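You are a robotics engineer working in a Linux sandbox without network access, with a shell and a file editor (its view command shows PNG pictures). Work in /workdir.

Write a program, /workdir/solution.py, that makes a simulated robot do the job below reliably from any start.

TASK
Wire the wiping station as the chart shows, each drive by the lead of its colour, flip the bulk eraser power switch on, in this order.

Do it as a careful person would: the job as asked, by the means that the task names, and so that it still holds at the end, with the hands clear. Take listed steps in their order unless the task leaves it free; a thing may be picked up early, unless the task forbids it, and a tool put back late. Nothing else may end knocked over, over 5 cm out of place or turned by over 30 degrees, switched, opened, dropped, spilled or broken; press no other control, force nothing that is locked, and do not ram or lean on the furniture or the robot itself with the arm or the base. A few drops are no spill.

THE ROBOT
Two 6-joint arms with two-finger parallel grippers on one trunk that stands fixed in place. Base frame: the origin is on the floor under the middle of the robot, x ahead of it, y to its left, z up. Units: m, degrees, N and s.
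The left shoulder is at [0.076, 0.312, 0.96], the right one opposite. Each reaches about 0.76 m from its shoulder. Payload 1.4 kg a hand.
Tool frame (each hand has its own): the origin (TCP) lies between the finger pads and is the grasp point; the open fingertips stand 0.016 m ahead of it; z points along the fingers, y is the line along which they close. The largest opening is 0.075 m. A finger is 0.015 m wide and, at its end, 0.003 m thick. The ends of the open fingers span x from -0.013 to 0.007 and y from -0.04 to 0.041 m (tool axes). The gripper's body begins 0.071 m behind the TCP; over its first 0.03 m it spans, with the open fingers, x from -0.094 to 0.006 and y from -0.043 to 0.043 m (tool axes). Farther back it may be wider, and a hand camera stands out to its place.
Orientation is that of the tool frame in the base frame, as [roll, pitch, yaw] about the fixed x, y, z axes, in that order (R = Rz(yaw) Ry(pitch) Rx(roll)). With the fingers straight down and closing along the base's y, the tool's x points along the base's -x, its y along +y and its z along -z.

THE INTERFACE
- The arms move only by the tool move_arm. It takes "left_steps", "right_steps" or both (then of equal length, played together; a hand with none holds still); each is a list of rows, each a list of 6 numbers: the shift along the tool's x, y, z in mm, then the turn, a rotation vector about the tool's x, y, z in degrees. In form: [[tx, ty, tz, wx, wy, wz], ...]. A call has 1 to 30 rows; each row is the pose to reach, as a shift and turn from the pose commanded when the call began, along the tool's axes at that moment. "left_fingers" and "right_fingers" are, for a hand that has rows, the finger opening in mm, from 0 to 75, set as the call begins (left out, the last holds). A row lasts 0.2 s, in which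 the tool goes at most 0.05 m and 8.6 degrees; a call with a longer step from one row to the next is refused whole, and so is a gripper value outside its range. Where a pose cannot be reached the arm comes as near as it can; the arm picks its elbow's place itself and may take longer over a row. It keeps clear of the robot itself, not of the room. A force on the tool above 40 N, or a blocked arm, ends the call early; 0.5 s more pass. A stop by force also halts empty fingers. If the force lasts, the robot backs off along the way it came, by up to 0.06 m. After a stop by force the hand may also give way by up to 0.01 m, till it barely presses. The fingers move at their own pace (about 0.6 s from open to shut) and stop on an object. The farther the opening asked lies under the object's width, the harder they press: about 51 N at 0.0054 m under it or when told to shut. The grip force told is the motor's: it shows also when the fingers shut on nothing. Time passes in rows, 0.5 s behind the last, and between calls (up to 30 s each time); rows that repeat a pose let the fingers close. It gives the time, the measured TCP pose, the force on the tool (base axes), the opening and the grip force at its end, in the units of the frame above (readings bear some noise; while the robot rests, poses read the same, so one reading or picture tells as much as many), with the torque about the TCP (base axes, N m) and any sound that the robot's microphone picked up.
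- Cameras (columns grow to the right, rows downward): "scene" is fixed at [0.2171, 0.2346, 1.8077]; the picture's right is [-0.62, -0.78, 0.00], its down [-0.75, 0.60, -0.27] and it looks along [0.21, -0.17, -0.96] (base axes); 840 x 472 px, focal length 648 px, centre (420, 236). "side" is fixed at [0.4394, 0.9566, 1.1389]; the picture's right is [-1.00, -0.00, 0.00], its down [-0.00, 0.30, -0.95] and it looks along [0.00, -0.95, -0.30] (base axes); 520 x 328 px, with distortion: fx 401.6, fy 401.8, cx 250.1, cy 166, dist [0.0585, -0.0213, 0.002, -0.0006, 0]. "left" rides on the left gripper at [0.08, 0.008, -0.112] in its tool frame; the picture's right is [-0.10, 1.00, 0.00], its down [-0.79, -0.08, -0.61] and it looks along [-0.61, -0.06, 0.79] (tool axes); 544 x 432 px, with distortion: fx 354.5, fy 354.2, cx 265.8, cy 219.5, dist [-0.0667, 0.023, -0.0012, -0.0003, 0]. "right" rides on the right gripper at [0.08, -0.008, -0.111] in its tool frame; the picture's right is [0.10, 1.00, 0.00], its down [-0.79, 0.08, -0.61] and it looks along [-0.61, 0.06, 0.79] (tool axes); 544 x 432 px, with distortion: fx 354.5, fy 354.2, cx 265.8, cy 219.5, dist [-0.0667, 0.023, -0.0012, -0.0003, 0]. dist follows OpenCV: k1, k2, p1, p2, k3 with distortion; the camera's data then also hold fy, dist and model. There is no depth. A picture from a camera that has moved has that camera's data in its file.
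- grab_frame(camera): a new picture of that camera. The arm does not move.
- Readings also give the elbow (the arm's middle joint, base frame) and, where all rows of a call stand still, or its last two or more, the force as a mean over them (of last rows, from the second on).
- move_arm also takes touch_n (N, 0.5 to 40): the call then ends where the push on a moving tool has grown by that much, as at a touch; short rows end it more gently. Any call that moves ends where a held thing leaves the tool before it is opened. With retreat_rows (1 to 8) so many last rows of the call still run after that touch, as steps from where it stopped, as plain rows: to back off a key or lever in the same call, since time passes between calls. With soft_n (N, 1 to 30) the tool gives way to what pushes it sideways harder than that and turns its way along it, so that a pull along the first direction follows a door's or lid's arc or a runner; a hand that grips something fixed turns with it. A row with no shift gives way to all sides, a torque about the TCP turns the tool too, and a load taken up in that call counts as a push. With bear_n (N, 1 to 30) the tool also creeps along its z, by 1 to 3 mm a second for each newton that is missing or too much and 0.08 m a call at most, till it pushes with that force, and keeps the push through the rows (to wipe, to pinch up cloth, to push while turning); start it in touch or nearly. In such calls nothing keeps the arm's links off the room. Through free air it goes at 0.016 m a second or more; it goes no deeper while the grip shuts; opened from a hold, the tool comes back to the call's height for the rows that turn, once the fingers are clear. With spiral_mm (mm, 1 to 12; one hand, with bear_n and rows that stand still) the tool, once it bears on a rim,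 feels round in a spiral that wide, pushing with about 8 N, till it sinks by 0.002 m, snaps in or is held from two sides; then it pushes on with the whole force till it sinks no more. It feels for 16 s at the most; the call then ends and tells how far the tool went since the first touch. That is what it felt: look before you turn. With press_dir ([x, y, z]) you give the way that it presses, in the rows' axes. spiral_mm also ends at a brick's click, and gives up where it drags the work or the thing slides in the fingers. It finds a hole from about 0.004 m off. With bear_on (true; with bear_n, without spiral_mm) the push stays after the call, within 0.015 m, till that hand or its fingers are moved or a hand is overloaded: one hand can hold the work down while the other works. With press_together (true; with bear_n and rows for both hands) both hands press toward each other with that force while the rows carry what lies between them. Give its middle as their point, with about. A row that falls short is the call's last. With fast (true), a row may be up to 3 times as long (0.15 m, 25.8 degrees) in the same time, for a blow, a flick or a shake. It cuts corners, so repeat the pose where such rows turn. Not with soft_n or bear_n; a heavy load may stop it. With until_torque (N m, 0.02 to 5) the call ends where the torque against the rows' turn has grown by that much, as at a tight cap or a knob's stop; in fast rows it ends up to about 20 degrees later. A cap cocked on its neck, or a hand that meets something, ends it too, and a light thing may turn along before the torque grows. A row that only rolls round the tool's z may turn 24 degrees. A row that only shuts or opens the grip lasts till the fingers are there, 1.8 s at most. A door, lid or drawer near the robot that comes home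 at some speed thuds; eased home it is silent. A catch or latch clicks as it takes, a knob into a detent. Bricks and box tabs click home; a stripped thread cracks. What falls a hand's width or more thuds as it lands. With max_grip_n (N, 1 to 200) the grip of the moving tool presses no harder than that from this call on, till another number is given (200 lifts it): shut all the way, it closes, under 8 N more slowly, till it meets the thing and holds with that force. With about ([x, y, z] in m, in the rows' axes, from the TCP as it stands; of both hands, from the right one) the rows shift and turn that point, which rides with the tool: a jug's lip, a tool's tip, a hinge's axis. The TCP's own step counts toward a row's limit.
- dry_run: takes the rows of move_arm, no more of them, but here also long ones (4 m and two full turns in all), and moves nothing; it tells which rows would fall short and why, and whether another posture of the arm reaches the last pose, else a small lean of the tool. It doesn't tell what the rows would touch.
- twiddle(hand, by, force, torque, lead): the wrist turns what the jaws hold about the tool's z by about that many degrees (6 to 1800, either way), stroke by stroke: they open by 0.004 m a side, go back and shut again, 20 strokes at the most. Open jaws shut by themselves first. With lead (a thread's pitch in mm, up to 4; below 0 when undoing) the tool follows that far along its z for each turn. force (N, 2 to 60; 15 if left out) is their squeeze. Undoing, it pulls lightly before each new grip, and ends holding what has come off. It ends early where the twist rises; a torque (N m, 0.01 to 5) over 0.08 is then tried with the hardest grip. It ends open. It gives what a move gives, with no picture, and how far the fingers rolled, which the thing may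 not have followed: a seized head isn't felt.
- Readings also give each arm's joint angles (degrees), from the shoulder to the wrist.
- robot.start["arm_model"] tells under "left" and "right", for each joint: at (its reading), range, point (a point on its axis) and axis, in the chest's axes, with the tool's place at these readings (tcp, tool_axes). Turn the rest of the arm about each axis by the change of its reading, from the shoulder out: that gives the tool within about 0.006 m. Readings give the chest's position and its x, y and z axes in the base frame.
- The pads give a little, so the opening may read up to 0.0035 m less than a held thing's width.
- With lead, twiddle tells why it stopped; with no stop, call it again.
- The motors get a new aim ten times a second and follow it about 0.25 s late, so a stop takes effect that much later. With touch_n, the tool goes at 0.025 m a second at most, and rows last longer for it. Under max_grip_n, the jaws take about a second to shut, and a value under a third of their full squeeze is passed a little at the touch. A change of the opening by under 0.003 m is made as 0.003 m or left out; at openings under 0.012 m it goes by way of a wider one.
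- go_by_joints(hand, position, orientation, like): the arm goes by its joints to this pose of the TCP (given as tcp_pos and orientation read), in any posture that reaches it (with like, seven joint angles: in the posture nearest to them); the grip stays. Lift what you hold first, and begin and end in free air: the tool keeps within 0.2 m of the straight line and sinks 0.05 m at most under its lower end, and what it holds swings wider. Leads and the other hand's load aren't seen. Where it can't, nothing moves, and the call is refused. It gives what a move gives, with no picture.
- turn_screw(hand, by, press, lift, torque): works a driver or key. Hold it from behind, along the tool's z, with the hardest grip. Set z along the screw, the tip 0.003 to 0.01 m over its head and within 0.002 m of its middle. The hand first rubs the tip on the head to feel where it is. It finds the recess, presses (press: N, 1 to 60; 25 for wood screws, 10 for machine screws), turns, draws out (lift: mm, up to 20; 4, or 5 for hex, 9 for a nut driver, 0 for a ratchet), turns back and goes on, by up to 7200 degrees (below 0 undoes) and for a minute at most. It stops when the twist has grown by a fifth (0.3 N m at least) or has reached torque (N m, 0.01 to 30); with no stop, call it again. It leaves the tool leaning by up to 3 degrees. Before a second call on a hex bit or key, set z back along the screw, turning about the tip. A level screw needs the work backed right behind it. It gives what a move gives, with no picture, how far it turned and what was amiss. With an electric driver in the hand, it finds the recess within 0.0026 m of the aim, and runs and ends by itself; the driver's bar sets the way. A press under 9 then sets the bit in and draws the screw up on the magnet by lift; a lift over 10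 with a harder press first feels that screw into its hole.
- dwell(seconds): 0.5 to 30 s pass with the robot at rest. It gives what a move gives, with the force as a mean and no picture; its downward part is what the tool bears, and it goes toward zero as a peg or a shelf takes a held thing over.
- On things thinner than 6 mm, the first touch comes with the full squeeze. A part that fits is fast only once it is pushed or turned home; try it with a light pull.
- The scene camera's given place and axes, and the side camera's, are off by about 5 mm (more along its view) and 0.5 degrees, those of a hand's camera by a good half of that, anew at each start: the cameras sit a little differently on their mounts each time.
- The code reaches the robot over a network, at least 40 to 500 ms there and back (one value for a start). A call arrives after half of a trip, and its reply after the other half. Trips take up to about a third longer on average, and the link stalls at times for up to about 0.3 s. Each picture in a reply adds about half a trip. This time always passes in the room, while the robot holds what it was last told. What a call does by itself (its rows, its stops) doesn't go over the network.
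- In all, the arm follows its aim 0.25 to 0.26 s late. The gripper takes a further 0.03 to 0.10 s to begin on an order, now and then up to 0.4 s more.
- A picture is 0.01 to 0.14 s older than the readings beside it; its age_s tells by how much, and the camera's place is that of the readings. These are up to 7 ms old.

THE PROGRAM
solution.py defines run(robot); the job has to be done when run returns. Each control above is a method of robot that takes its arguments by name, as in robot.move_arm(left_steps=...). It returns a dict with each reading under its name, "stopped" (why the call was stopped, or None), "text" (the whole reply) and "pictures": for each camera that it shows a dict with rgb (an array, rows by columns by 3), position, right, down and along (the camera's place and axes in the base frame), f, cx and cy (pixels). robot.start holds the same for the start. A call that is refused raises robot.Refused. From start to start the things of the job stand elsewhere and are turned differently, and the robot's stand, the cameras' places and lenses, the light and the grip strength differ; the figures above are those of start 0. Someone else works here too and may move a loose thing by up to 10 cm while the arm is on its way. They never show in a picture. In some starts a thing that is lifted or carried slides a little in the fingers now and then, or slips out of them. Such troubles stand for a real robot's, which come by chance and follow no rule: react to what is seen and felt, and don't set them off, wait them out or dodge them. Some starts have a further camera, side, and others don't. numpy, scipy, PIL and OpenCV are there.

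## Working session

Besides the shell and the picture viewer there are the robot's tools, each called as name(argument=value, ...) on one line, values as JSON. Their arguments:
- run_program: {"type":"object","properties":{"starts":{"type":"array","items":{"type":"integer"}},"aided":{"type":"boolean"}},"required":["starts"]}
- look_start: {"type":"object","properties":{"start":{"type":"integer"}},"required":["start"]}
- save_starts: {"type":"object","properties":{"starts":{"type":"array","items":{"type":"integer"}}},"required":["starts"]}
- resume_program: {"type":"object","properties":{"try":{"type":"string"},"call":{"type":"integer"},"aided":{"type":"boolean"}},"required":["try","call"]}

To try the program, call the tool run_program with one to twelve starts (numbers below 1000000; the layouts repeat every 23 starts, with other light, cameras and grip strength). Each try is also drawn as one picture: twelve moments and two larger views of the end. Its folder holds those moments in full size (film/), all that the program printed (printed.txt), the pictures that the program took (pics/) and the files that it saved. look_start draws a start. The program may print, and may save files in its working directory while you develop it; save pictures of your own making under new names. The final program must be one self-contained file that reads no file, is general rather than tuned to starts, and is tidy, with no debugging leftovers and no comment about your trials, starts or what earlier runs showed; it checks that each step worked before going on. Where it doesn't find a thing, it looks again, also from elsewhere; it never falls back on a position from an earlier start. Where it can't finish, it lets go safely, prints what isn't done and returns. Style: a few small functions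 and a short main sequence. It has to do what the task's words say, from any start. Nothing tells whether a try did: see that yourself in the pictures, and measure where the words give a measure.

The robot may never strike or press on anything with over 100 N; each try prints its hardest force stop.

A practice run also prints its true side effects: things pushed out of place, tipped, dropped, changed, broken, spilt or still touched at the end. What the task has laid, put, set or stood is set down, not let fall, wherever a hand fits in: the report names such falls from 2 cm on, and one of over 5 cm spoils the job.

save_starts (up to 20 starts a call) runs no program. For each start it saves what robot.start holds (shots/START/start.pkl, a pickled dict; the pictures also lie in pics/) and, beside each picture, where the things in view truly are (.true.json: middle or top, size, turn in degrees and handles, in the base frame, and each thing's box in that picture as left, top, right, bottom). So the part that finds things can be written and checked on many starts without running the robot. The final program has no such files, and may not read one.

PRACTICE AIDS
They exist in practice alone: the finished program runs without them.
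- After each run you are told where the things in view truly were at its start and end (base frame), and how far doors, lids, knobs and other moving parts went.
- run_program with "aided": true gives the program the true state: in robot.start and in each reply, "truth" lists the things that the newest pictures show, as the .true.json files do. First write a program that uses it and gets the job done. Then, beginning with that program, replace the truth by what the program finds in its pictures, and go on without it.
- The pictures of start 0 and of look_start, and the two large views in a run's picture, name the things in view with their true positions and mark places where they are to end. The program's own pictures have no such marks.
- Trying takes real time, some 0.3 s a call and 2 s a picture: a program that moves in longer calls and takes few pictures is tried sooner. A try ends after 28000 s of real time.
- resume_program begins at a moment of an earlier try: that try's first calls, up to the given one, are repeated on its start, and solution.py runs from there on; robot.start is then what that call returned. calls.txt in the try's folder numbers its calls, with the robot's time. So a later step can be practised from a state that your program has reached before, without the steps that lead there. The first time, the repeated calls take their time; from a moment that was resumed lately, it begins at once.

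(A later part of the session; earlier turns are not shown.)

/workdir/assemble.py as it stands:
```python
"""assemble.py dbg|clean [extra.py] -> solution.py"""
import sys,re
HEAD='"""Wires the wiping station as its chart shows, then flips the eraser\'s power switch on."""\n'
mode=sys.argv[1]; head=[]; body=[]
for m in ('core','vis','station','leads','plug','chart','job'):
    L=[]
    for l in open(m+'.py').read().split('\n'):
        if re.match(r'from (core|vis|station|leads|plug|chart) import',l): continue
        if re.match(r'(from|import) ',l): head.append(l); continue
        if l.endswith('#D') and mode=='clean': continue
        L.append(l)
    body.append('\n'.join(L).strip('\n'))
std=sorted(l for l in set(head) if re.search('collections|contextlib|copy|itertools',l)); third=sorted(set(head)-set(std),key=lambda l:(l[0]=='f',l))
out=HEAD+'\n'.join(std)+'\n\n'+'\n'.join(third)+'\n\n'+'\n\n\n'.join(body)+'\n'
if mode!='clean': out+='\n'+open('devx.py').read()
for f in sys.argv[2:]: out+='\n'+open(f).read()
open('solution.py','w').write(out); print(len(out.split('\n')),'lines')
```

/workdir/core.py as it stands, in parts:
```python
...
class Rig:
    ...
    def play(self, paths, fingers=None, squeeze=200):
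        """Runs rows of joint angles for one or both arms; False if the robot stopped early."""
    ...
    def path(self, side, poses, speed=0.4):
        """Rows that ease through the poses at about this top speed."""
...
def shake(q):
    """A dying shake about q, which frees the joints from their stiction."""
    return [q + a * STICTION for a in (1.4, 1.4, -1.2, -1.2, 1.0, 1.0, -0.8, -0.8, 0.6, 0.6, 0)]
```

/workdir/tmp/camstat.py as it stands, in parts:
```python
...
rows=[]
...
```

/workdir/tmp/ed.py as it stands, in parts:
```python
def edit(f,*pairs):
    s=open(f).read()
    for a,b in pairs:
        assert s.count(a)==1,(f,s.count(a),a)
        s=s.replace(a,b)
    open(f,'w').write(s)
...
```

```bash
cd /workdir
python3 assemble.py dbg; timeout 550 python3 tmp/fake.py 4 0.005 1 2>&1 | tail -12 | cut -c1-200; cat tmp/camstat.py | head -30
```

```text
1397 lines
    side, plan = pick_lead(arms, station, [colour for colour in todo() if (colour, "drive") not in station.seated], sides)
                 ~~~~~~~~~^^^^^^^^^^^^^^^^^^^^^^^^^^^^^^^^^^^^^^^^^^^^^^^^^^^^^^^^^^^^^^^^^^^^^^^^^^^^^^^^^^^^^^^^^^^^^^^^
  File "/workdir/solution.py", line 924, in pick_lead
    if pinch(arms, side, station, plan, len(missed)):
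       ~~~~~^^^^^^^^^^^^^^^^^^^^^^^^^^^^^^^^^^^^^^^^
  File "/workdir/solution.py", line 870, in pinch
    arms.move(side, frame(trim) @ up(T, 0.02), fingers=opening, settle=plan.room < 0.02)
    ~~~~~~~~~^^^^^^^^^^^^^^^^^^^^^^^^^^^^^^^^^^^^^^^^^^^^^^^^^^^^^^^^^^^^^^^^^^^^^^^^^^^
  File "/workdir/solution.py", line 179, in move
    if self.play({side: rows + shake(rows[-1]) * settle}, None if fingers is None else {side: fingers}):
                               ~~~~~~~~~~~~~~~~^~~~~~~~
TypeError: can't multiply sequence by non-int of type 'numpy.bool'
import pickle,cv2,sys,numpy as np,glob
np.set_printoptions(precision=3,suppress=True,linewidth=170)
S={}
for f in glob.glob('shots/*/start.pkl'): S[int(f.split('/')[1])]=pickle.load(open(f,'rb'))
for d in glob.glob('runs/02[68]_start*')+glob.glob('runs/032_start*'): S.setdefault(int(d.split('start')[1]),pickle.load(open(d+'/rec.pkl','rb'))[2])
def ray(p,uv):
    K=np.array([[p['f'],0,p['cx']],[0,p['fy'],p['cy']],[0,0,1]]); x,y=cv2.undistortPoints(np.float64([[uv]]),K,np.array(p['dist'])).ravel()
    d=x*np.array(p['right'])+y*np.array(p['down'])+p['along']; return np.array(p['position']),d/np.linalg.norm(d)
for a,b in (((222,176),(366,161)),((268,176),(409,164))):
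    R=[ray(S[66]['pictures']['right'],a),ray(S[48]['pictures']['right'],b)]
    A=sum(np.eye(3)-np.outer(d,d) for o,d in R); print('corner',np.linalg.solve(A,sum((np.eye(3)-np.outer(d,d))@o for o,d in R)))
rows=[]
for n,s in sorted(S.items()):
    if abs(s['right_tcp_pos'][1])>.2 or abs(s['left_tcp_pos'][1])>.495 or s['left_tcp_pos'][2]>1.01 or s['right_tcp_pos'][2]>1.01: print(n,n%23,s['left_tcp_pos'],s['right_tcp_pos'])
    for k in ('left','right'):
        im=s['pictures'][k]['rgb']; g=im.astype('f4').mean(2)
        fine=g-cv2.GaussianBlur(g,(0,0),1.0)
        rows.append((n,k[0],g.mean(),np.median(g[380:]),(im.max(2)>=250).mean(),np.median(abs(fine))*1.5,np.percentile(abs(fine),99.5)/g.mean(),*(im[380:].reshape(-1,3).mean(0)/g[380:].mean())))
for j,name in ((2,'mean'),(3,'palm'),(4,'sat'),(5,'grain'),(6,'sharp'),(7,'red'),(9,'blue')):
    r=sorted(rows,key=lambda r:r[j]); print(name,'med',round(float(r[len(r)//2][j]),2),'low',[(f'{a[0]}{a[1]}',round(float(a[j]),2)) for a in r[:6]],'high',[(f'{a[0]}{a[1]}',round(float(a[j]),2)) for a in r[-8:]])
print([r for r in rows if r[0]==60],len(rows))
```

```bash
cd /workdir; python3 - <<'E'
import sys; sys.path.insert(0,'tmp')
from ed import *
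edit('core.py',("""            if self.play({side: rows + shake(rows[-1]) * settle}, None""","""            rows += shake(rows[-1]) if settle else []
            if self.play({side: rows}, None"""))
E
grep -n "\] \* " core.py job.py vis.py station.py leads.py plug.py chart.py | cut -c1-170; python3 assemble.py dbg; timeout 550 python3 tmp/fake.py 4 0.005 1 2>&1 | tail -8 | cut -c1-200; python3 tmp/camstat.py | tail -9 | cut -c1-330
```

```text
core.py:60:    wrist = [0.02, 0, 0] + rot(0, q[1], 0)[:, 2] * UPPER + rot(0, fore, 0) @ FORE - rot(0, neck, 0)[:, 2] * NECK
core.py:131:        return [np.r_[S[:3, 3] * 1000, turn_of(S)].tolist() for S in (inv(begin) @ forward(side, q) for q in told)]
core.py:141:                call[side + "_steps"] = self.steps(side, (list(path) + [path[-1]] * count)[first:min(first + 30, count)])
core.py:169:            rows = self.path(side, [up(self.aimed(side), 0.02)] * attempt + list(poses), speed)
job.py:47:            hand = fit([view], fingers(robot.start[side + "_grip_width"]), hand, [0.003, 0.003, 0.004] + [0.3] * 3, (25, 8, 3))[0]
job.py:75:        self.play({side: self.path(side, [T]) + [joints(side, T)] * 2}, {side: 0})
job.py:81:        view.rgb[fill], view.free[fill] = shut.rgb[fill] * gain, 1
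job.py:138:            rack, quality = fit([view], rack_parts(self.drives), self.rack, [0.012] * 3 + [3] * 3, (60, 40, 20, 8, 3))
job.py:140:            seen += [(view, rack)] * int(quality > 0.7)
job.py:168:        rack, quality = fit([view], rack_parts(self.drives), level, [0.005] * 3 + [0.7, 0.7, 1.5], (30, 15, 8, 3))
job.py:170:            rack, quality = fit([view], rack_parts(self.drives), level, [0.015] * 3 + [1, 1, 3], (60, 40, 20, 8, 3))
job.py:171:        self.dbg = f"{quality:.2f} {(rack[:3, 3] * 1000).round(1)} {turn_of(rack).round(1)}"  #D
job.py:180:            self.dbg += f" n{digits} {(change[:3, 3] * 1000).round(1)}"  #D
job.py:182:                self.hub = self.hub @ frame(change[:3, 3] * [1, 1, 0], rot(0, 0, turn_of(change)[2]))
job.py:184:            hub, digits = fit_digits(view, self.rack @ self.hub, [0.001 if quality > 0.5 else 0.003] * 3 + [0.15, 0.1, 0.3])
job.py:185:            self.dbg += f" n{digits} {((hub - self.rack @ self.hub)[:3, 3] * 1000).round(1)}"  #D
job.py:191:        gap = SIGN[side] * (at(T, HAND[-2])[1] - self.rack[1, 3])
job.py:192:        return frame([0, SIGN[side] * np.clip(0.24 - gap, 0, 0.08), 0]) @ T
job.py:206:        arms.play({side: rows + [bearing(depth, 8)] * 2})
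job.py:232:            trim += now[:3, 1] * off[1] * [0.8, 0.8, 0]
job.py:235:        arms.play({side: [joints(side, up(arms.aimed(side), -0.004))] * 2}, {side: 12})
job.py:298:    return HELD @ frame(shifts[score.argmax()] * [1, 0, 1])
job.py:334:            seen += [(view, found)] * int(quality > 1.4)
job.py:375:    force = {"cable": 3, "plug": 6}[arms.holds[OTHER[side]]] * np.array([0.3, 0.6, 0.8, 1, 1, 1, 1])
job.py:404:        above = watching(plug[:3, 3], np.copysign(max(-SIGN[side] * heading, 40), -SIGN[side]), 0.075)
job.py:500:        self.trim = np.clip(self.trim + (place - self.miss()) * [1, 1, 0] * (0.9 if first else 0.6), -0.012, 0.012)
job.py:516:        print("   held", ((inv(HELD) @ self.held)[:3, 3] * 1000).round(1), self.arms.width(self.side))  #D
vis.py:47:        return np.stack([self.lens["f"] * (x * bulge + p2 * r) + self.lens["cx"],
vis.py:48:                         self.lens["fy"] * (y * bulge + p1 * r) + self.lens["cy"]], -1)
vis.py:82:        cv2.fillConvexPoly(paint, np.int32(uv[ring] * 8), colours.index(colour) + 1, shift=3)
vis.py:87:            normal = (uv[b] - uv[a])[::-1] * [1, -1] / max(length, 1)
vis.py:98:    along = view.pixels(at(pose, ends[:, :1] + np.linspace(0.1, 0.9, 5)[:, None] * (ends[:, 1:] - ends[:, :1])))
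vis.py:100:    across = np.arange(-40 - pad, 41 + pad)[:, None] * step * normals[:, None]
vis.py:132:        for soften in np.r_[np.linspace(4, 0.5, 8), [0.5] * 6]:
station.py:5:ROW = (2.5 - np.arange(6))[:, None] * [0, 1, 0]
station.py:8:DIGITS = PORTS + np.transpose([[-29, -28.4, -28.2, -28.3, -27.9, -28.3], [0.4, 0.5, 0.1, -0.2, 0.5, 0.7], [0] * 6]) / 1000
station.py:33:    pose, quality = fit([view], rack_parts(order), pose(best), [0.015] * 3 + [3] * 3, (20, 10, 5, 3))
leads.py:57:        along = axes[:, 1] * (1 if offsets @ axes[:, 1] @ way[tuple(piece.T)] > 0 else -1)
plug.py:47:    return cv2.copyMakeBorder(maps, *[600] * 4, cv2.BORDER_CONSTANT)
plug.py:65:    roll = np.degrees(np.arctan2(*(rot(0, 0, -heading) @ guess[:3, 2])[1:] * [-1, 1]))
plug.py:69:    fits = [fit([view], plug_parts(colour), pose, [0.008] * 3 + [5, 5, 20], (6, 3, 2)) + (score,) for score, pose in found[:3]]
plug.py:86:    maps, turned = [plug_maps(view, colour) for view in views], [moved(upright, [0] * 5 + [yaw]) for yaw in range(0, 180, 12)]
plug.py:88:    fits = [fit(views, plug_parts(colour), turned[k], [0.002] * 3 + [3, 3, 10], (4, 2, 2)) + (scores[k],) for k in np.argsort(scores)[-3:]]
chart.py:16:    board = sheet((-0.45, -0.4), (0, 0.55), 0.0015)[..., [2, 1, 0]] * [1, 1, -1] + [0.8, 0, 0.68]
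1398 lines
   None switch 580_rtilt_lever q 0 miss [4. 0. 0.] [ 0. -0.  0.]  
   None switch 582_rtilt_lever q 0 miss [4. 0. 0.] [0. 0. 0.]  
   None switch 584_rtilt_lever q 0 miss [4. 0. 0.] [0. 0. 0.]  
   None switch 586_rtilt_lever q 0 miss [4. 0. 0.] [0. 0. 0.]  
   None switch 588_rtilt_lever q 0 miss [4. 0. 0.] [-0. 52.  0.]  
SWITCH 8  0 -0.002240576512804705
Not done: all leads are wired, but the switch is still off.
t 891.2999999999952 calls 402 pics 193
155 17 [0.2938, 0.1601, 1.0029] [0.2227, -0.4896, 1.0303]
mean med 114.04 low [('22r', 70.03), ('52r', 88.95), ('112r', 92.17), ('54l', 92.39), ('2r', 94.1), ('152r', 94.39)] high [('36r', 136.17), ('56l', 137.86), ('153r', 138.49), ('65r', 139.33), ('148l', 142.79), ('116l', 157.13), ('68l', 161.98), ('60r', 194.61)]
palm med 91.67 low [('149r', 50.0), ('2r', 58.67), ('22r', 65.0), ('103r', 66.0), ('155r', 67.33), ('103l', 68.0)] high [('68l', 120.67), ('159r', 124.0), ('18l', 127.67), ('153r', 128.0), ('80r', 128.33), ('65r', 128.67), ('116l', 135.0), ('60r', 173.33)]
sat med 0.01 low [('2l', 0.0), ('2r', 0.0), ('6l', 0.0), ('9r', 0.0), ('10r', 0.0), ('11r', 0.0)] high [('105l', 0.07), ('119l', 0.07), ('46l', 0.07), ('153l', 0.08), ('148l', 0.09), ('116l', 0.12), ('68l', 0.25), ('60r', 0.43)]
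grain med 1.23 low [('119l', 0.7), ('116l', 0.7), ('155r', 0.71), ('67l', 0.71), ('128r', 0.71), ('146r', 0.71)] high [('120l', 2.17), ('116r', 2.18), ('136r', 2.21), ('52r', 2.25), ('16r', 2.27), ('134r', 2.27), ('107r', 2.27), ('47r', 2.28)]
sharp med 0.23 low [('116l', 0.11), ('2l', 0.11), ('120r', 0.11), ('131l', 0.11), ('15r', 0.12), ('105r', 0.12)] high [('48l', 0.41), ('1l', 0.42), ('63l', 0.42), ('14r', 0.43), ('155l', 0.43), ('4r', 0.43), ('138l', 0.46), ('142r', 0.47)]
red med 1.0 low [('2r', 0.86), ('139r', 0.9), ('10r', 0.91), ('47r', 0.91), ('130l', 0.92), ('51l', 0.92)] high [('155r', 1.05), ('155l', 1.05), ('153l', 1.05), ('15r', 1.06), ('14r', 1.06), ('152r', 1.06), ('104r', 1.07), ('5r', 1.1)]
blue med 0.99 low [('5r', 0.88), ('104r', 0.91), ('152r', 0.92), ('5l', 0.93), ('15r', 0.93), ('155r', 0.94)] high [('134r', 1.06), ('129l', 1.06), ('47r', 1.06), ('130l', 1.07), ('10r', 1.07), ('51l', 1.07), ('139r', 1.08), ('2r', 1.1)]
[(60, 'l', np.float32(105.497246), np.float32(87.666664), np.float64(0.0), np.float32(2.002118), np.float32(0.18625839), np.float64(1.0209263576697392), np.float64(1.0149616385577085), np.float64(0.9641119140437803)), (60, 'r', np.float32(194.61421), np.float32(173.33333), np.float64(0.42610464324618735), np.float32(1.6516571), 
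```

run_program(starts=[60,64,100,103,116,149,155,48,138,152,120,148])

```text
start 60: the program ran to its end; ended at 965 s after 502 calls; force stops 0; side effects: none; picture: runs/036_start60/film.png
truly, at the start (base frame, m): red drive lead middle [0.649, 0.357, 0.743]; red drive plug middle [0.637, 0.253, 0.745], turned -173.0 degrees; red drive plug middle [0.686, 0.259, 0.745], turned -173.0 degrees; yellow drive lead middle [0.444, 0.364, 0.743]; yellow drive plug middle [0.378, 0.282, 0.745], turned 155.0 degrees; yellow drive plug middle [0.423, 0.26, 0.745], turned 155.0 degrees; green drive lead middle [0.538, 0.381, 0.743]; green drive plug middle [0.488, 0.288, 0.745], turned 165.0 degrees; green drive plug middle [0.536, 0.275, 0.745], turned 165.0 degrees; blue drive lead middle [0.594, -0.305, 0.743]; blue drive plug middle [0.565, -0.203, 0.745], turned 2.0 degrees; blue drive plug middle [0.615, -0.201, 0.745], turned 2.0 degrees; white drive lead middle [0.326, -0.275, 0.742]; white drive plug middle [0.355, -0.173, 0.745], turned -29.0 degrees; white drive plug middle [0.398, -0.198, 0.745], turned -29.0 degrees; orange drive lead middle [0.533, -0.228, 0.743]
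truly, at the end (base frame, m): red drive lead middle [0.541, 0.092, 0.88]; red drive plug middle [0.555, 0.171, 0.857], turned 99.0 degrees; red drive plug middle [0.454, 0.072, 0.781], turned 90.0 degrees; yellow drive lead middle [0.541, 0.099, 0.861]; yellow drive plug middle [0.561, 0.128, 0.857], turned 98.0 degrees; yellow drive plug middle [0.453, 0.148, 0.781], turned 89.0 degrees; green drive lead middle [0.556, 0.013, 0.866]; green drive plug middle [0.568, 0.084, 0.857], turned 98.0 degrees; green drive plug middle [0.456, -0.004, 0.781], turned 89.0 degrees; blue drive lead middle [0.518, 0.023, 0.846]; blue drive plug middle [0.454, 0.11, 0.781], turned 91.0 degrees; blue drive plug middle [0.574, 0.041, 0.857], turned 97.0 degrees; white drive lead middle [0.556, -0.059, 0.834]; white drive plug middle [0.581, -0.003, 0.857], turned -83.0 degrees; white drive plug middle [0.457, -0.042, 0.781], turned -87.0 degrees; orange drive lead middle [0.546, 0.035, 0.88]

start 64: the program ran to its end; ended at 900 s after 474 calls; force stops 0; side effects: none; picture: runs/036_start64/film.png
truly, at the start (base frame, m): red drive lead middle [0.618, 0.358, 0.743]; red drive plug middle [0.614, 0.252, 0.745], turned -169.0 degrees; red drive plug middle [0.663, 0.262, 0.745], turned -169.0 degrees; yellow drive lead middle [0.356, 0.332, 0.743]; yellow drive plug middle [0.391, 0.232, 0.745], turned -147.0 degrees; yellow drive plug middle [0.433, 0.26, 0.745], turned -147.0 degrees; green drive lead middle [0.489, 0.34, 0.743]; green drive plug middle [0.493, 0.235, 0.745], turned -164.0 degrees; green drive plug middle [0.542, 0.248, 0.745], turned -164.0 degrees; blue drive lead middle [0.601, -0.272, 0.744]; blue drive plug middle [0.604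, -0.17, 0.745], turned -18.0 degrees; blue drive plug middle [0.65, -0.176, 0.745], turned -17.0 degrees; white drive lead middle [0.401, -0.29, 0.743]; white drive plug middle [0.356, -0.194, 0.745], turned 11.0 degrees; white drive plug middle [0.405, -0.184, 0.745], turned 11.0 degrees; orange drive lead middle [0.532, -0.254, 0.743]
truly, at the end (base frame, m): red drive lead middle [0.537, 0.096, 0.884]; red drive plug middle [0.571, 0.159, 0.857], turned 83.0 degrees; red drive plug middle [0.446, 0.092, 0.781], turned 92.0 degrees; yellow drive lead middle [0.535, 0.186, 0.845]; yellow drive plug middle [0.442, 0.168, 0.781], turned -88.0 degrees; yellow drive plug middle [0.567, 0.116, 0.857], turned -96.0 degrees; green drive lead middle [0.542, 0.009, 0.872]; green drive plug middle [0.563, 0.07, 0.857], turned 85.0 degrees; green drive plug middle [0.451, 0.016, 0.781], turned 92.0 degrees; blue drive lead middle [0.498, 0.03, 0.846]; blue drive plug middle [0.444, 0.13, 0.781], turned 93.0 degrees; blue drive plug middle [0.56, 0.028, 0.857], turned 83.0 degrees; white drive lead middle [0.544, -0.062, 0.834]; white drive plug middle [0.454, -0.022, 0.781], turned 92.0 degrees; white drive plug middle [0.556, -0.017, 0.857], turned 84.0 degrees; orange drive lead middle [0.501, -0.049, 0.839]

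start 100: the program ran to its end; ended at 960 s after 456 calls; force stops 0; side effects: none; picture: runs/036_start100/film.png
truly, at the start (base frame, m): red drive lead middle [0.612, 0.388, 0.743]; red drive plug middle [0.59, 0.284, 0.745], turned -178.0 degrees; red drive plug middle [0.64, 0.286, 0.745], turned -178.0 degrees; yellow drive lead middle [0.372, 0.386, 0.743]; yellow drive plug middle [0.391, 0.283, 0.745], turned -156.0 degrees; yellow drive plug middle [0.436, 0.303, 0.745], turned -156.0 degrees; green drive lead middle [0.485, 0.353, 0.743]; green drive plug middle [0.49, 0.247, 0.745], turned -164.0 degrees; green drive plug middle [0.538, 0.261, 0.745], turned -164.0 degrees; blue drive lead middle [0.637, -0.307, 0.743]; blue drive plug middle [0.579, -0.219, 0.745], turned 19.0 degrees; blue drive plug middle [0.626, -0.202, 0.745], turned 19.0 degrees; white drive lead middle [0.408, -0.256, 0.744]; white drive plug middle [0.379, -0.155, 0.745], turned 7.0 degrees; white drive plug middle [0.415, -0.153, 0.745], turned 8.0 degrees; orange drive lead middle [0.466, -0.243, 0.744]
truly, at the end (base frame, m): red drive lead middle [0.555, 0.096, 0.884]; red drive plug middle [0.568, 0.17, 0.857], turned 97.0 degrees; red drive plug middle [0.473, 0.08, 0.781], turned 89.0 degrees; yellow drive lead middle [0.556, 0.1, 0.859]; yellow drive plug middle [0.573, 0.126, 0.857], turned 97.0 degrees; yellow drive plug middle [0.473, 0.156, 0.781], turned 88.0 degrees; green drive lead middle [0.569, 0.011, 0.867]; green drive plug middle [0.579, 0.082, 0.857], turned 96.0 degrees; green drive plug middle [0.473, 0.004, 0.781], turned 88.0 degrees; blue drive lead middle [0.54, 0.029, 0.848]; blue drive plug middle [0.473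, 0.118, 0.781], turned 89.0 degrees; blue drive plug middle [0.584, 0.038, 0.858], turned 96.0 degrees; white drive lead middle [0.572, -0.057, 0.838]; white drive plug middle [0.473, -0.033, 0.781], turned 90.0 degrees; white drive plug middle [0.59, -0.005, 0.857], turned 97.0 degrees; orange drive lead middle [0.559, 0.024, 0.887]

start 103: the program ran to its end; ended at 1062 s after 472 calls; force stops 0; side effects: none; picture: runs/036_start103/film.png
truly, at the start (base frame, m): red drive lead middle [0.686, 0.324, 0.743]; red drive plug middle [0.607, 0.254, 0.745], turned 145.0 degrees; red drive plug middle [0.648, 0.226, 0.745], turned 145.0 degrees; yellow drive lead middle [0.422, 0.319, 0.743]; yellow drive plug middle [0.352, 0.24, 0.745], turned 152.0 degrees; yellow drive plug middle [0.396, 0.217, 0.745], turned 152.0 degrees; green drive lead middle [0.532, 0.337, 0.743]; green drive plug middle [0.508, 0.234, 0.745], turned -180.0 degrees; green drive plug middle [0.558, 0.234, 0.745], turned -180.0 degrees; blue drive lead middle [0.599, -0.313, 0.743]; blue drive plug middle [0.583, -0.215, 0.746], turned -7.0 degrees; blue drive plug middle [0.621, -0.208, 0.745], turned 0.0 degrees; white drive lead middle [0.371, -0.287, 0.743]; white drive plug middle [0.377, -0.182, 0.745], turned -17.0 degrees; white drive plug middle [0.425, -0.197, 0.745], turned -17.0 degrees; orange drive lead middle [0.543, -0.294, 0.744]
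truly, at the end (base frame, m): red drive lead middle [0.524, 0.077, 0.883]; red drive plug middle [0.553, 0.142, 0.857], turned 93.0 degrees; red drive plug middle [0.436, 0.071, 0.781], turned 99.0 degrees; yellow drive lead middle [0.511, 0.079, 0.859]; yellow drive plug middle [0.556, 0.098, 0.857], turned 93.0 degrees; yellow drive plug middle [0.424, 0.146, 0.781], turned 97.0 degrees; green drive lead middle [0.533, -0.005, 0.885]; green drive plug middle [0.558, 0.055, 0.857], turned 92.0 degrees; green drive plug middle [0.447, -0.004, 0.781], turned 98.0 degrees; blue drive lead middle [0.502, 0.013, 0.837]; blue drive plug middle [0.43, 0.108, 0.781], turned 98.0 degrees; blue drive plug middle [0.561, 0.011, 0.857], turned 91.0 degrees; white drive lead middle [0.549, -0.075, 0.831]; white drive plug middle [0.453, -0.041, 0.781], turned 98.0 degrees; white drive plug middle [0.564, -0.033, 0.857], turned 92.0 degrees; orange drive lead middle [0.511, -0.066, 0.838]

start 116: the program ran to its end; ended at 926 s after 471 calls; force stops 0; side effects: none; picture: runs/036_start116/film.png
truly, at the start (base frame, m): red drive lead middle [0.468, 0.415, 0.744]; red drive plug middle [0.456, 0.31, 0.745], turned -172.0 degrees; red drive plug middle [0.506, 0.317, 0.745], turned -173.0 degrees; yellow drive lead middle [0.385, 0.335, 0.743]; yellow drive plug middle [0.36, 0.233, 0.745], turned 180.0 degrees; yellow drive plug middle [0.41, 0.233, 0.745], turned 180.0 degrees; green drive lead middle [0.501, 0.346, 0.743]; green drive plug middle [0.476, 0.244, 0.745], turned 179.0 degrees; green drive plug middle [0.525, 0.243, 0.745], turned 179.0 degrees; blue drive lead middle [0.606, -0.21, 0.744]; blue drive plug middle [0.615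, -0.104, 0.745], turned -17.0 degrees; blue drive plug middle [0.662, -0.122, 0.745], turned -19.0 degrees; white drive lead middle [0.415, -0.297, 0.743]; white drive plug middle [0.377, -0.199, 0.745], turned 7.0 degrees; white drive plug middle [0.427, -0.193, 0.745], turned 7.0 degrees; orange drive lead middle [0.551, -0.244, 0.743]
truly, at the end (base frame, m): red drive lead middle [0.537, 0.106, 0.879]; red drive plug middle [0.56, 0.179, 0.857], turned 93.0 degrees; red drive plug middle [0.443, 0.083, 0.781], turned 99.0 degrees; yellow drive lead middle [0.524, 0.107, 0.853]; yellow drive plug middle [0.562, 0.135, 0.857], turned 92.0 degrees; yellow drive plug middle [0.429, 0.157, 0.781], turned 99.0 degrees; green drive lead middle [0.555, 0.026, 0.867]; green drive plug middle [0.565, 0.091, 0.857], turned 93.0 degrees; green drive plug middle [0.458, 0.008, 0.781], turned 100.0 degrees; blue drive lead middle [0.514, 0.035, 0.847]; blue drive plug middle [0.436, 0.12, 0.781], turned 100.0 degrees; blue drive plug middle [0.567, 0.048, 0.857], turned 92.0 degrees; white drive lead middle [0.564, -0.045, 0.839]; white drive plug middle [0.465, -0.029, 0.781], turned 101.0 degrees; white drive plug middle [0.57, 0.005, 0.858], turned 93.0 degrees; orange drive lead middle [0.519, -0.045, 0.842]

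start 149: the program ran to its end; ended at 811 s after 438 calls; force stops 0; side effects: none; picture: runs/036_start149/film.png
truly, at the start (base frame, m): red drive lead middle [0.686, 0.324, 0.743]; red drive plug middle [0.607, 0.254, 0.745], turned 145.0 degrees; red drive plug middle [0.648, 0.226, 0.745], turned 145.0 degrees; yellow drive lead middle [0.422, 0.319, 0.743]; yellow drive plug middle [0.352, 0.24, 0.745], turned 152.0 degrees; yellow drive plug middle [0.396, 0.217, 0.745], turned 152.0 degrees; green drive lead middle [0.532, 0.337, 0.743]; green drive plug middle [0.508, 0.234, 0.745], turned -180.0 degrees; green drive plug middle [0.558, 0.234, 0.745], turned -180.0 degrees; blue drive lead middle [0.599, -0.313, 0.743]; blue drive plug middle [0.583, -0.215, 0.746], turned -7.0 degrees; blue drive plug middle [0.621, -0.208, 0.745], turned 0.0 degrees; white drive lead middle [0.371, -0.287, 0.743]; white drive plug middle [0.377, -0.182, 0.745], turned -17.0 degrees; white drive plug middle [0.425, -0.197, 0.745], turned -17.0 degrees; orange drive lead middle [0.543, -0.294, 0.744]
truly, at the end (base frame, m): red drive lead middle [0.522, 0.076, 0.884]; red drive plug middle [0.553, 0.142, 0.857], turned 93.0 degrees; red drive plug middle [0.435, 0.07, 0.781], turned 98.0 degrees; yellow drive lead middle [0.511, 0.078, 0.861]; yellow drive plug middle [0.555, 0.098, 0.857], turned 93.0 degrees; yellow drive plug middle [0.425, 0.146, 0.781], turned 96.0 degrees; green drive lead middle [0.528, -0.006, 0.887]; green drive plug middle [0.558, 0.054, 0.857], turned 92.0 degrees; green drive plug middle [0.445, -0.005, 0.781], turned 98.0 degrees; blue drive lead middle [0.502, 0.013, 0.838]; blue drive plug middle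 [0.43, 0.108, 0.781], turned 96.0 degrees; blue drive plug middle [0.56, 0.011, 0.857], turned 91.0 degrees; white drive lead middle [0.547, -0.076, 0.832]; white drive plug middle [0.45, -0.042, 0.781], turned 96.0 degrees; white drive plug middle [0.563, -0.033, 0.857], turned 92.0 degrees; orange drive lead middle [0.507, -0.067, 0.84]

start 155: the program ran to its end; ended at 1084 s after 461 calls; force stops 0; side effects: none; picture: runs/036_start155/film.png
truly, at the start (base frame, m): red drive lead middle [0.576, 0.413, 0.743]; red drive plug middle [0.549, 0.31, 0.745], turned 179.0 degrees; red drive plug middle [0.599, 0.31, 0.745], turned 179.0 degrees; yellow drive lead middle [0.331, 0.368, 0.742]; yellow drive plug middle [0.355, 0.265, 0.745], turned -153.0 degrees; yellow drive plug middle [0.399, 0.288, 0.745], turned -153.0 degrees; green drive lead middle [0.446, 0.333, 0.743]; green drive plug middle [0.453, 0.228, 0.745], turned -162.0 degrees; green drive plug middle [0.501, 0.243, 0.745], turned -162.0 degrees; blue drive lead middle [0.628, -0.307, 0.743]; blue drive plug middle [0.566, -0.221, 0.745], turned 22.0 degrees; blue drive plug middle [0.612, -0.202, 0.745], turned 22.0 degrees; white drive lead middle [0.377, -0.243, 0.743]; white drive plug middle [0.388, -0.138, 0.745], turned -20.0 degrees; white drive plug middle [0.435, -0.155, 0.745], turned -20.0 degrees; orange drive lead middle [0.532, -0.245, 0.743]
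truly, at the end (base frame, m): red drive lead middle [0.53, 0.094, 0.887]; red drive plug middle [0.555, 0.163, 0.857], turned 95.0 degrees; red drive plug middle [0.445, 0.075, 0.781], turned 97.0 degrees; yellow drive lead middle [0.52, 0.095, 0.868]; yellow drive plug middle [0.435, 0.15, 0.781], turned -84.0 degrees; yellow drive plug middle [0.559, 0.119, 0.857], turned -86.0 degrees; green drive lead middle [0.54, 0.011, 0.886]; green drive plug middle [0.563, 0.075, 0.857], turned 94.0 degrees; green drive plug middle [0.454, 0.0, 0.781], turned 97.0 degrees; blue drive lead middle [0.52, 0.025, 0.841]; blue drive plug middle [0.44, 0.113, 0.781], turned 96.0 degrees; blue drive plug middle [0.567, 0.031, 0.857], turned 94.0 degrees; white drive lead middle [0.555, -0.066, 0.84]; white drive plug middle [0.571, -0.012, 0.857], turned -85.0 degrees; white drive plug middle [0.459, -0.037, 0.781], turned -83.0 degrees; orange drive lead middle [0.526, -0.052, 0.831]

start 48: the program ran to its end; ended at 1010 s after 510 calls; force stops 0; side effects: none; picture: runs/036_start48/film.png
truly, at the start (base frame, m): red drive lead middle [0.711, 0.342, 0.743]; red drive plug middle [0.643, 0.261, 0.745], turned 154.0 degrees; red drive plug middle [0.688, 0.238, 0.745], turned 154.0 degrees; yellow drive lead middle [0.331, 0.212, 0.742]; yellow drive plug middle [0.351, 0.109, 0.745], turned -155.0 degrees; yellow drive plug middle [0.396, 0.129, 0.745], turned -155.0 degrees; green drive lead middle [0.464, 0.334, 0.743]; green drive plug middle [0.488, 0.231, 0.745], turned -153.0 degrees; green drive plug middle [0.533, 0.253, 0.745], turned -153.0 degrees; blue drive lead middle [0.483, -0.321, 0.744]; blue drive plug middle [0.457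, -0.218, 0.745], turned 1.0 degrees; blue drive plug middle [0.507, -0.218, 0.745], turned 0.0 degrees; white drive lead middle [0.367, -0.188, 0.743]; white drive plug middle [0.337, -0.087, 0.745], turned 2.0 degrees; white drive plug middle [0.387, -0.085, 0.745], turned 2.0 degrees; orange drive lead middle [0.462, -0.248, 0.743]
truly, at the end (base frame, m): red drive lead middle [0.567, 0.087, 0.88]; red drive plug middle [0.594, 0.164, 0.857], turned 85.0 degrees; red drive plug middle [0.479, 0.077, 0.781], turned 89.0 degrees; yellow drive lead middle [0.549, 0.097, 0.876]; yellow drive plug middle [0.59, 0.121, 0.857], turned 83.0 degrees; yellow drive plug middle [0.478, 0.153, 0.781], turned 89.0 degrees; green drive lead middle [0.575, 0.008, 0.875]; green drive plug middle [0.586, 0.077, 0.857], turned 85.0 degrees; green drive plug middle [0.48, 0.0, 0.781], turned 89.0 degrees; blue drive lead middle [0.526, 0.022, 0.85]; blue drive plug middle [0.582, 0.033, 0.858], turned -96.0 degrees; blue drive plug middle [0.479, 0.115, 0.781], turned -90.0 degrees; white drive lead middle [0.573, -0.064, 0.84]; white drive plug middle [0.579, -0.011, 0.857], turned -96.0 degrees; white drive plug middle [0.481, -0.037, 0.781], turned -90.0 degrees; orange drive lead middle [0.555, 0.017, 0.894]

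start 138: the program ran to its end; ended at 939 s after 495 calls; force stops 1, the hardest at 40 N; side effects: none; picture: runs/036_start138/film.png
truly, at the start (base frame, m): red drive lead middle [0.563, 0.369, 0.743]; red drive plug middle [0.567, 0.264, 0.745], turned -164.0 degrees; red drive plug middle [0.615, 0.277, 0.745], turned -164.0 degrees; yellow drive lead middle [0.392, 0.394, 0.743]; yellow drive plug middle [0.383, 0.289, 0.745], turned -172.0 degrees; yellow drive plug middle [0.432, 0.297, 0.745], turned -172.0 degrees; green drive lead middle [0.453, 0.286, 0.743]; green drive plug middle [0.382, 0.205, 0.745], turned -178.0 degrees; green drive plug middle [0.432, 0.206, 0.745], turned -178.0 degrees; blue drive lead middle [0.476, -0.345, 0.743]; blue drive plug middle [0.451, -0.242, 0.745], turned 0.0 degrees; blue drive plug middle [0.501, -0.242, 0.745], turned 0.0 degrees; white drive lead middle [0.407, -0.271, 0.743]; white drive plug middle [0.374, -0.171, 0.745], turned 4.0 degrees; white drive plug middle [0.424, -0.167, 0.745], turned 4.0 degrees; orange drive lead middle [0.477, -0.259, 0.747]
truly, at the end (base frame, m): red drive lead middle [0.568, 0.087, 0.885]; red drive plug middle [0.589, 0.16, 0.857], turned 89.0 degrees; red drive plug middle [0.481, 0.067, 0.781], turned 84.0 degrees; yellow drive lead middle [0.569, 0.089, 0.869]; yellow drive plug middle [0.588, 0.116, 0.857], turned 89.0 degrees; yellow drive plug middle [0.488, 0.143, 0.781], turned 83.0 degrees; green drive lead middle [0.557, 0.01, 0.829]; green drive plug middle [0.588, 0.072, 0.857], turned -91.0 degrees; green drive plug middle [0.473, -0.008, 0.781], turned 85.0 degrees; blue drive lead middle [0.565, 0.091, 0.888]; blue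 drive plug middle [0.588, 0.028, 0.857], turned 91.0 degrees; blue drive plug middle [0.484, 0.105, 0.781], turned 84.0 degrees; white drive lead middle [0.549, 0.012, 0.869]; white drive plug middle [0.588, -0.016, 0.857], turned 91.0 degrees; white drive plug middle [0.47, -0.046, 0.781], turned 86.0 degrees; orange drive lead middle [0.558, 0.013, 0.888]

start 152: the program ran to its end; ended at 1041 s after 546 calls; force stops 0; side effects: none; picture: runs/036_start152/film.png
truly, at the start (base frame, m): red drive lead middle [0.649, 0.357, 0.743]; red drive plug middle [0.637, 0.253, 0.745], turned -173.0 degrees; red drive plug middle [0.686, 0.259, 0.745], turned -173.0 degrees; yellow drive lead middle [0.444, 0.364, 0.743]; yellow drive plug middle [0.378, 0.282, 0.745], turned 155.0 degrees; yellow drive plug middle [0.423, 0.26, 0.745], turned 155.0 degrees; green drive lead middle [0.538, 0.381, 0.743]; green drive plug middle [0.488, 0.288, 0.745], turned 165.0 degrees; green drive plug middle [0.536, 0.275, 0.745], turned 165.0 degrees; blue drive lead middle [0.594, -0.305, 0.743]; blue drive plug middle [0.565, -0.203, 0.745], turned 2.0 degrees; blue drive plug middle [0.615, -0.201, 0.745], turned 2.0 degrees; white drive lead middle [0.326, -0.275, 0.742]; white drive plug middle [0.355, -0.173, 0.745], turned -29.0 degrees; white drive plug middle [0.398, -0.198, 0.745], turned -29.0 degrees; orange drive lead middle [0.533, -0.228, 0.743]
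truly, at the end (base frame, m): red drive lead middle [0.541, 0.093, 0.883]; red drive plug middle [0.555, 0.17, 0.857], turned 98.0 degrees; red drive plug middle [0.456, 0.072, 0.781], turned 89.0 degrees; yellow drive lead middle [0.537, 0.096, 0.863]; yellow drive plug middle [0.562, 0.127, 0.857], turned 98.0 degrees; yellow drive plug middle [0.454, 0.148, 0.781], turned 89.0 degrees; green drive lead middle [0.555, 0.013, 0.872]; green drive plug middle [0.568, 0.084, 0.857], turned 97.0 degrees; green drive plug middle [0.457, -0.004, 0.781], turned 89.0 degrees; blue drive lead middle [0.521, 0.036, 0.888]; blue drive plug middle [0.455, 0.11, 0.781], turned 91.0 degrees; blue drive plug middle [0.574, 0.041, 0.857], turned 97.0 degrees; white drive lead middle [0.56, -0.062, 0.84]; white drive plug middle [0.581, -0.003, 0.857], turned -83.0 degrees; white drive plug middle [0.458, -0.041, 0.781], turned -89.0 degrees; orange drive lead middle [0.542, 0.017, 0.882]

start 120: the program ran to its end; ended at 943 s after 498 calls; force stops 0; side effects: none; picture: runs/036_start120/film.png
truly, at the start (base frame, m): red drive lead middle [0.634, 0.377, 0.743]; red drive plug middle [0.621, 0.272, 0.745], turned -173.0 degrees; red drive plug middle [0.671, 0.278, 0.745], turned -173.0 degrees; yellow drive lead middle [0.418, 0.391, 0.743]; yellow drive plug middle [0.368, 0.298, 0.745], turned 165.0 degrees; yellow drive plug middle [0.416, 0.286, 0.745], turned 165.0 degrees; green drive lead middle [0.501, 0.372, 0.743]; green drive plug middle [0.475, 0.269, 0.745], turned 179.0 degrees; green drive plug middle [0.525, 0.269, 0.745], turned 179.0 degrees; blue drive lead middle [0.6, -0.276, 0.743]; blue drive plug middle [0.572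, -0.174, 0.745], turned 2.0 degrees; blue drive plug middle [0.622, -0.173, 0.745], turned 2.0 degrees; white drive lead middle [0.403, -0.28, 0.743]; white drive plug middle [0.392, -0.175, 0.745], turned -8.0 degrees; white drive plug middle [0.442, -0.181, 0.745], turned -8.0 degrees; orange drive lead middle [0.521, -0.275, 0.743]
truly, at the end (base frame, m): red drive lead middle [0.549, 0.093, 0.884]; red drive plug middle [0.562, 0.165, 0.857], turned 97.0 degrees; red drive plug middle [0.466, 0.086, 0.781], turned 91.0 degrees; yellow drive lead middle [0.539, 0.097, 0.86]; yellow drive plug middle [0.567, 0.123, 0.857], turned 95.0 degrees; yellow drive plug middle [0.464, 0.162, 0.781], turned 90.0 degrees; green drive lead middle [0.562, 0.014, 0.873]; green drive plug middle [0.572, 0.079, 0.857], turned 96.0 degrees; green drive plug middle [0.469, 0.01, 0.781], turned 90.0 degrees; blue drive lead middle [0.521, 0.028, 0.85]; blue drive plug middle [0.465, 0.124, 0.781], turned 92.0 degrees; blue drive plug middle [0.577, 0.035, 0.857], turned 96.0 degrees; white drive lead middle [0.567, -0.06, 0.838]; white drive plug middle [0.583, -0.009, 0.857], turned -84.0 degrees; white drive plug middle [0.471, -0.028, 0.781], turned -89.0 degrees; orange drive lead middle [0.555, 0.026, 0.886]

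start 148: the program ran to its end; ended at 856 s after 458 calls; force stops 0; side effects: none; picture: runs/036_start148/film.png
truly, at the start (base frame, m): red drive lead middle [0.604, 0.366, 0.743]; red drive plug middle [0.582, 0.263, 0.745], turned -179.0 degrees; red drive plug middle [0.632, 0.264, 0.745], turned -179.0 degrees; yellow drive lead middle [0.35, 0.296, 0.743]; yellow drive plug middle [0.34, 0.191, 0.745], turned -172.0 degrees; yellow drive plug middle [0.389, 0.198, 0.745], turned -172.0 degrees; green drive lead middle [0.403, 0.382, 0.743]; green drive plug middle [0.4, 0.277, 0.745], turned -168.0 degrees; green drive plug middle [0.449, 0.287, 0.745], turned -168.0 degrees; blue drive lead middle [0.612, -0.275, 0.743]; blue drive plug middle [0.619, -0.17, 0.745], turned -17.0 degrees; blue drive plug middle [0.667, -0.185, 0.745], turned -17.0 degrees; white drive lead middle [0.352, -0.228, 0.743]; white drive plug middle [0.366, -0.124, 0.745], turned -22.0 degrees; white drive plug middle [0.412, -0.142, 0.745], turned -22.0 degrees; orange drive lead middle [0.539, -0.233, 0.743]
truly, at the end (base frame, m): red drive lead middle [0.546, 0.115, 0.887]; red drive plug middle [0.567, 0.178, 0.857], turned 91.0 degrees; red drive plug middle [0.465, 0.106, 0.781], turned 89.0 degrees; yellow drive lead middle [0.544, 0.202, 0.847]; yellow drive plug middle [0.463, 0.182, 0.781], turned -90.0 degrees; yellow drive plug middle [0.568, 0.135, 0.857], turned -89.0 degrees; green drive lead middle [0.555, 0.027, 0.873]; green drive plug middle [0.466, 0.03, 0.781], turned -91.0 degrees; green drive plug middle [0.57, 0.09, 0.857], turned -87.0 degrees; blue drive lead middle [0.514, 0.045, 0.851]; blue drive plug middle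 [0.464, 0.144, 0.781], turned 91.0 degrees; blue drive plug middle [0.572, 0.046, 0.857], turned 91.0 degrees; white drive lead middle [0.561, -0.045, 0.838]; white drive plug middle [0.574, 0.002, 0.857], turned -89.0 degrees; white drive plug middle [0.467, -0.008, 0.781], turned -89.0 degrees; orange drive lead middle [0.548, 0.039, 0.89]
```

```bash
cd /workdir; ls runs | tail -20; for d in runs/036_start*; do echo == $d; grep -E "EVENT|SLIPPED|LAY DOWN|UNPLUG|HANG AGAIN|COMB|SWITCH|Not done|Nothing|REFUSED|PULL|CAPPED" $d/log.txt | cut -c1-170; done
```

```text
032_start62
032_start63
032_start64
032_start65
032_start66
032_start67
032_start68
032_start80
036_start100
036_start103
036_start116
036_start120
036_start138
036_start148
036_start149
036_start152
036_start155
036_start48
036_start60
036_start64
== runs/036_start100
SWITCH 8 click 0.77 [583.4  49.5 844.1] [ 0.2 -0.2  5.8] n6 [-0.4  0.2 -0.3] 0.007605688670302876
== runs/036_start103
SWITCH 8 click 0.87 [558.9  32.8 844.1] [0.1 0.2 3.4] n2 [ 0.3  0.6 -0.2] 0.007727204776963325
== runs/036_start116
SWITCH 8 click 0.81 [564.   57.5 843. ] [ 0.1 -0.   2. ] n6 [-0.5 -0.6  0.8] 0.007513574056510759
== runs/036_start120
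SWITCH 8 click 0.69 [573.5  68.8 841.9] [0.  0.  8.8] n6 [0.5 0.8 0.4] 0.007360192841051986
== runs/036_start138
EVENT 148 seat stopped in row 4 (left hand): the force on the tool passed its limit at 40 N (the readings are from after the stop); the commanded pose is now the measured
LAY DOWN right
SWITCH 8 click 0.78 [592.9  48.  842.2] [-0.1 -0.  -0.4] n6 [-0.3 -0.1  0.6] 0.007611226522933051
== runs/036_start148
SWITCH 8 click 0.81 [578.1  64.3 840.2] [-0.1  0.2  1.7] n6 [-0.   0.4  0.5] 0.007809478791436338
== runs/036_start149
SWITCH 8 click 0.81 [558.   36.  844.2] [0.1 0.1 3.9] n2 [ 1.   1.9 -0.5] 0.007464412517171605
== runs/036_start152
SWITCH 8 click 0.80 [576.1  55.7 839.2] [-0.1  0.2  8.3] n6 [-0.4  0.6  0.7] 0.007756901771085512
== runs/036_start155
SWITCH 8 click 0.76 [565.5  62.3 844. ] [0.2 0.1 6.3] n6 [ 0.6 -0.1 -0.9] 0.007675041279608015
== runs/036_start48
LAY DOWN left
SWITCH 8 click 0.66 [574.4  72.  842.9] [-0.1  0.1 -3.2] n6 [ 0.1 -0.2 -0.2] 0.007655797342884825
== runs/036_start60
LAY DOWN right
LAY DOWN right
SWITCH 8 click 0.80 [581.7  62.5 842.6] [0.1 0.1 9.1] n6 [-0.7  1.1 -0.3] 0.007291684858578245
== runs/036_start64
SWITCH 8 click 0.82 [558.1  49.8 841. ] [-0.2  0.  -4.6] n6 [-0.1 -0.8  0.8] 0.007772887241664963
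```

```bash
cd /workdir; for d in runs/036_start*; do echo $d $(grep -c "^SEAT.*snap" $d/log.txt) snaps, printed: $(wc -c < $d/printed.txt); done; cat runs/036_start60/printed.txt | head; ls runs/036_start60 | grep -v "^p[0-9]\|^c[0-9]"
```

```text
runs/036_start100 11 snaps, printed: 0
runs/036_start103 12 snaps, printed: 0
runs/036_start116 12 snaps, printed: 0
runs/036_start120 12 snaps, printed: 0
runs/036_start138 12 snaps, printed: 0
runs/036_start148 12 snaps, printed: 0
runs/036_start149 12 snaps, printed: 0
runs/036_start152 12 snaps, printed: 0
runs/036_start155 12 snaps, printed: 0
runs/036_start48 12 snaps, printed: 0
runs/036_start60 12 snaps, printed: 0
runs/036_start64 12 snaps, printed: 0
calls.txt
film
film.png
log.txt
pics
printed.txt
rec.pkl
solution.py
```

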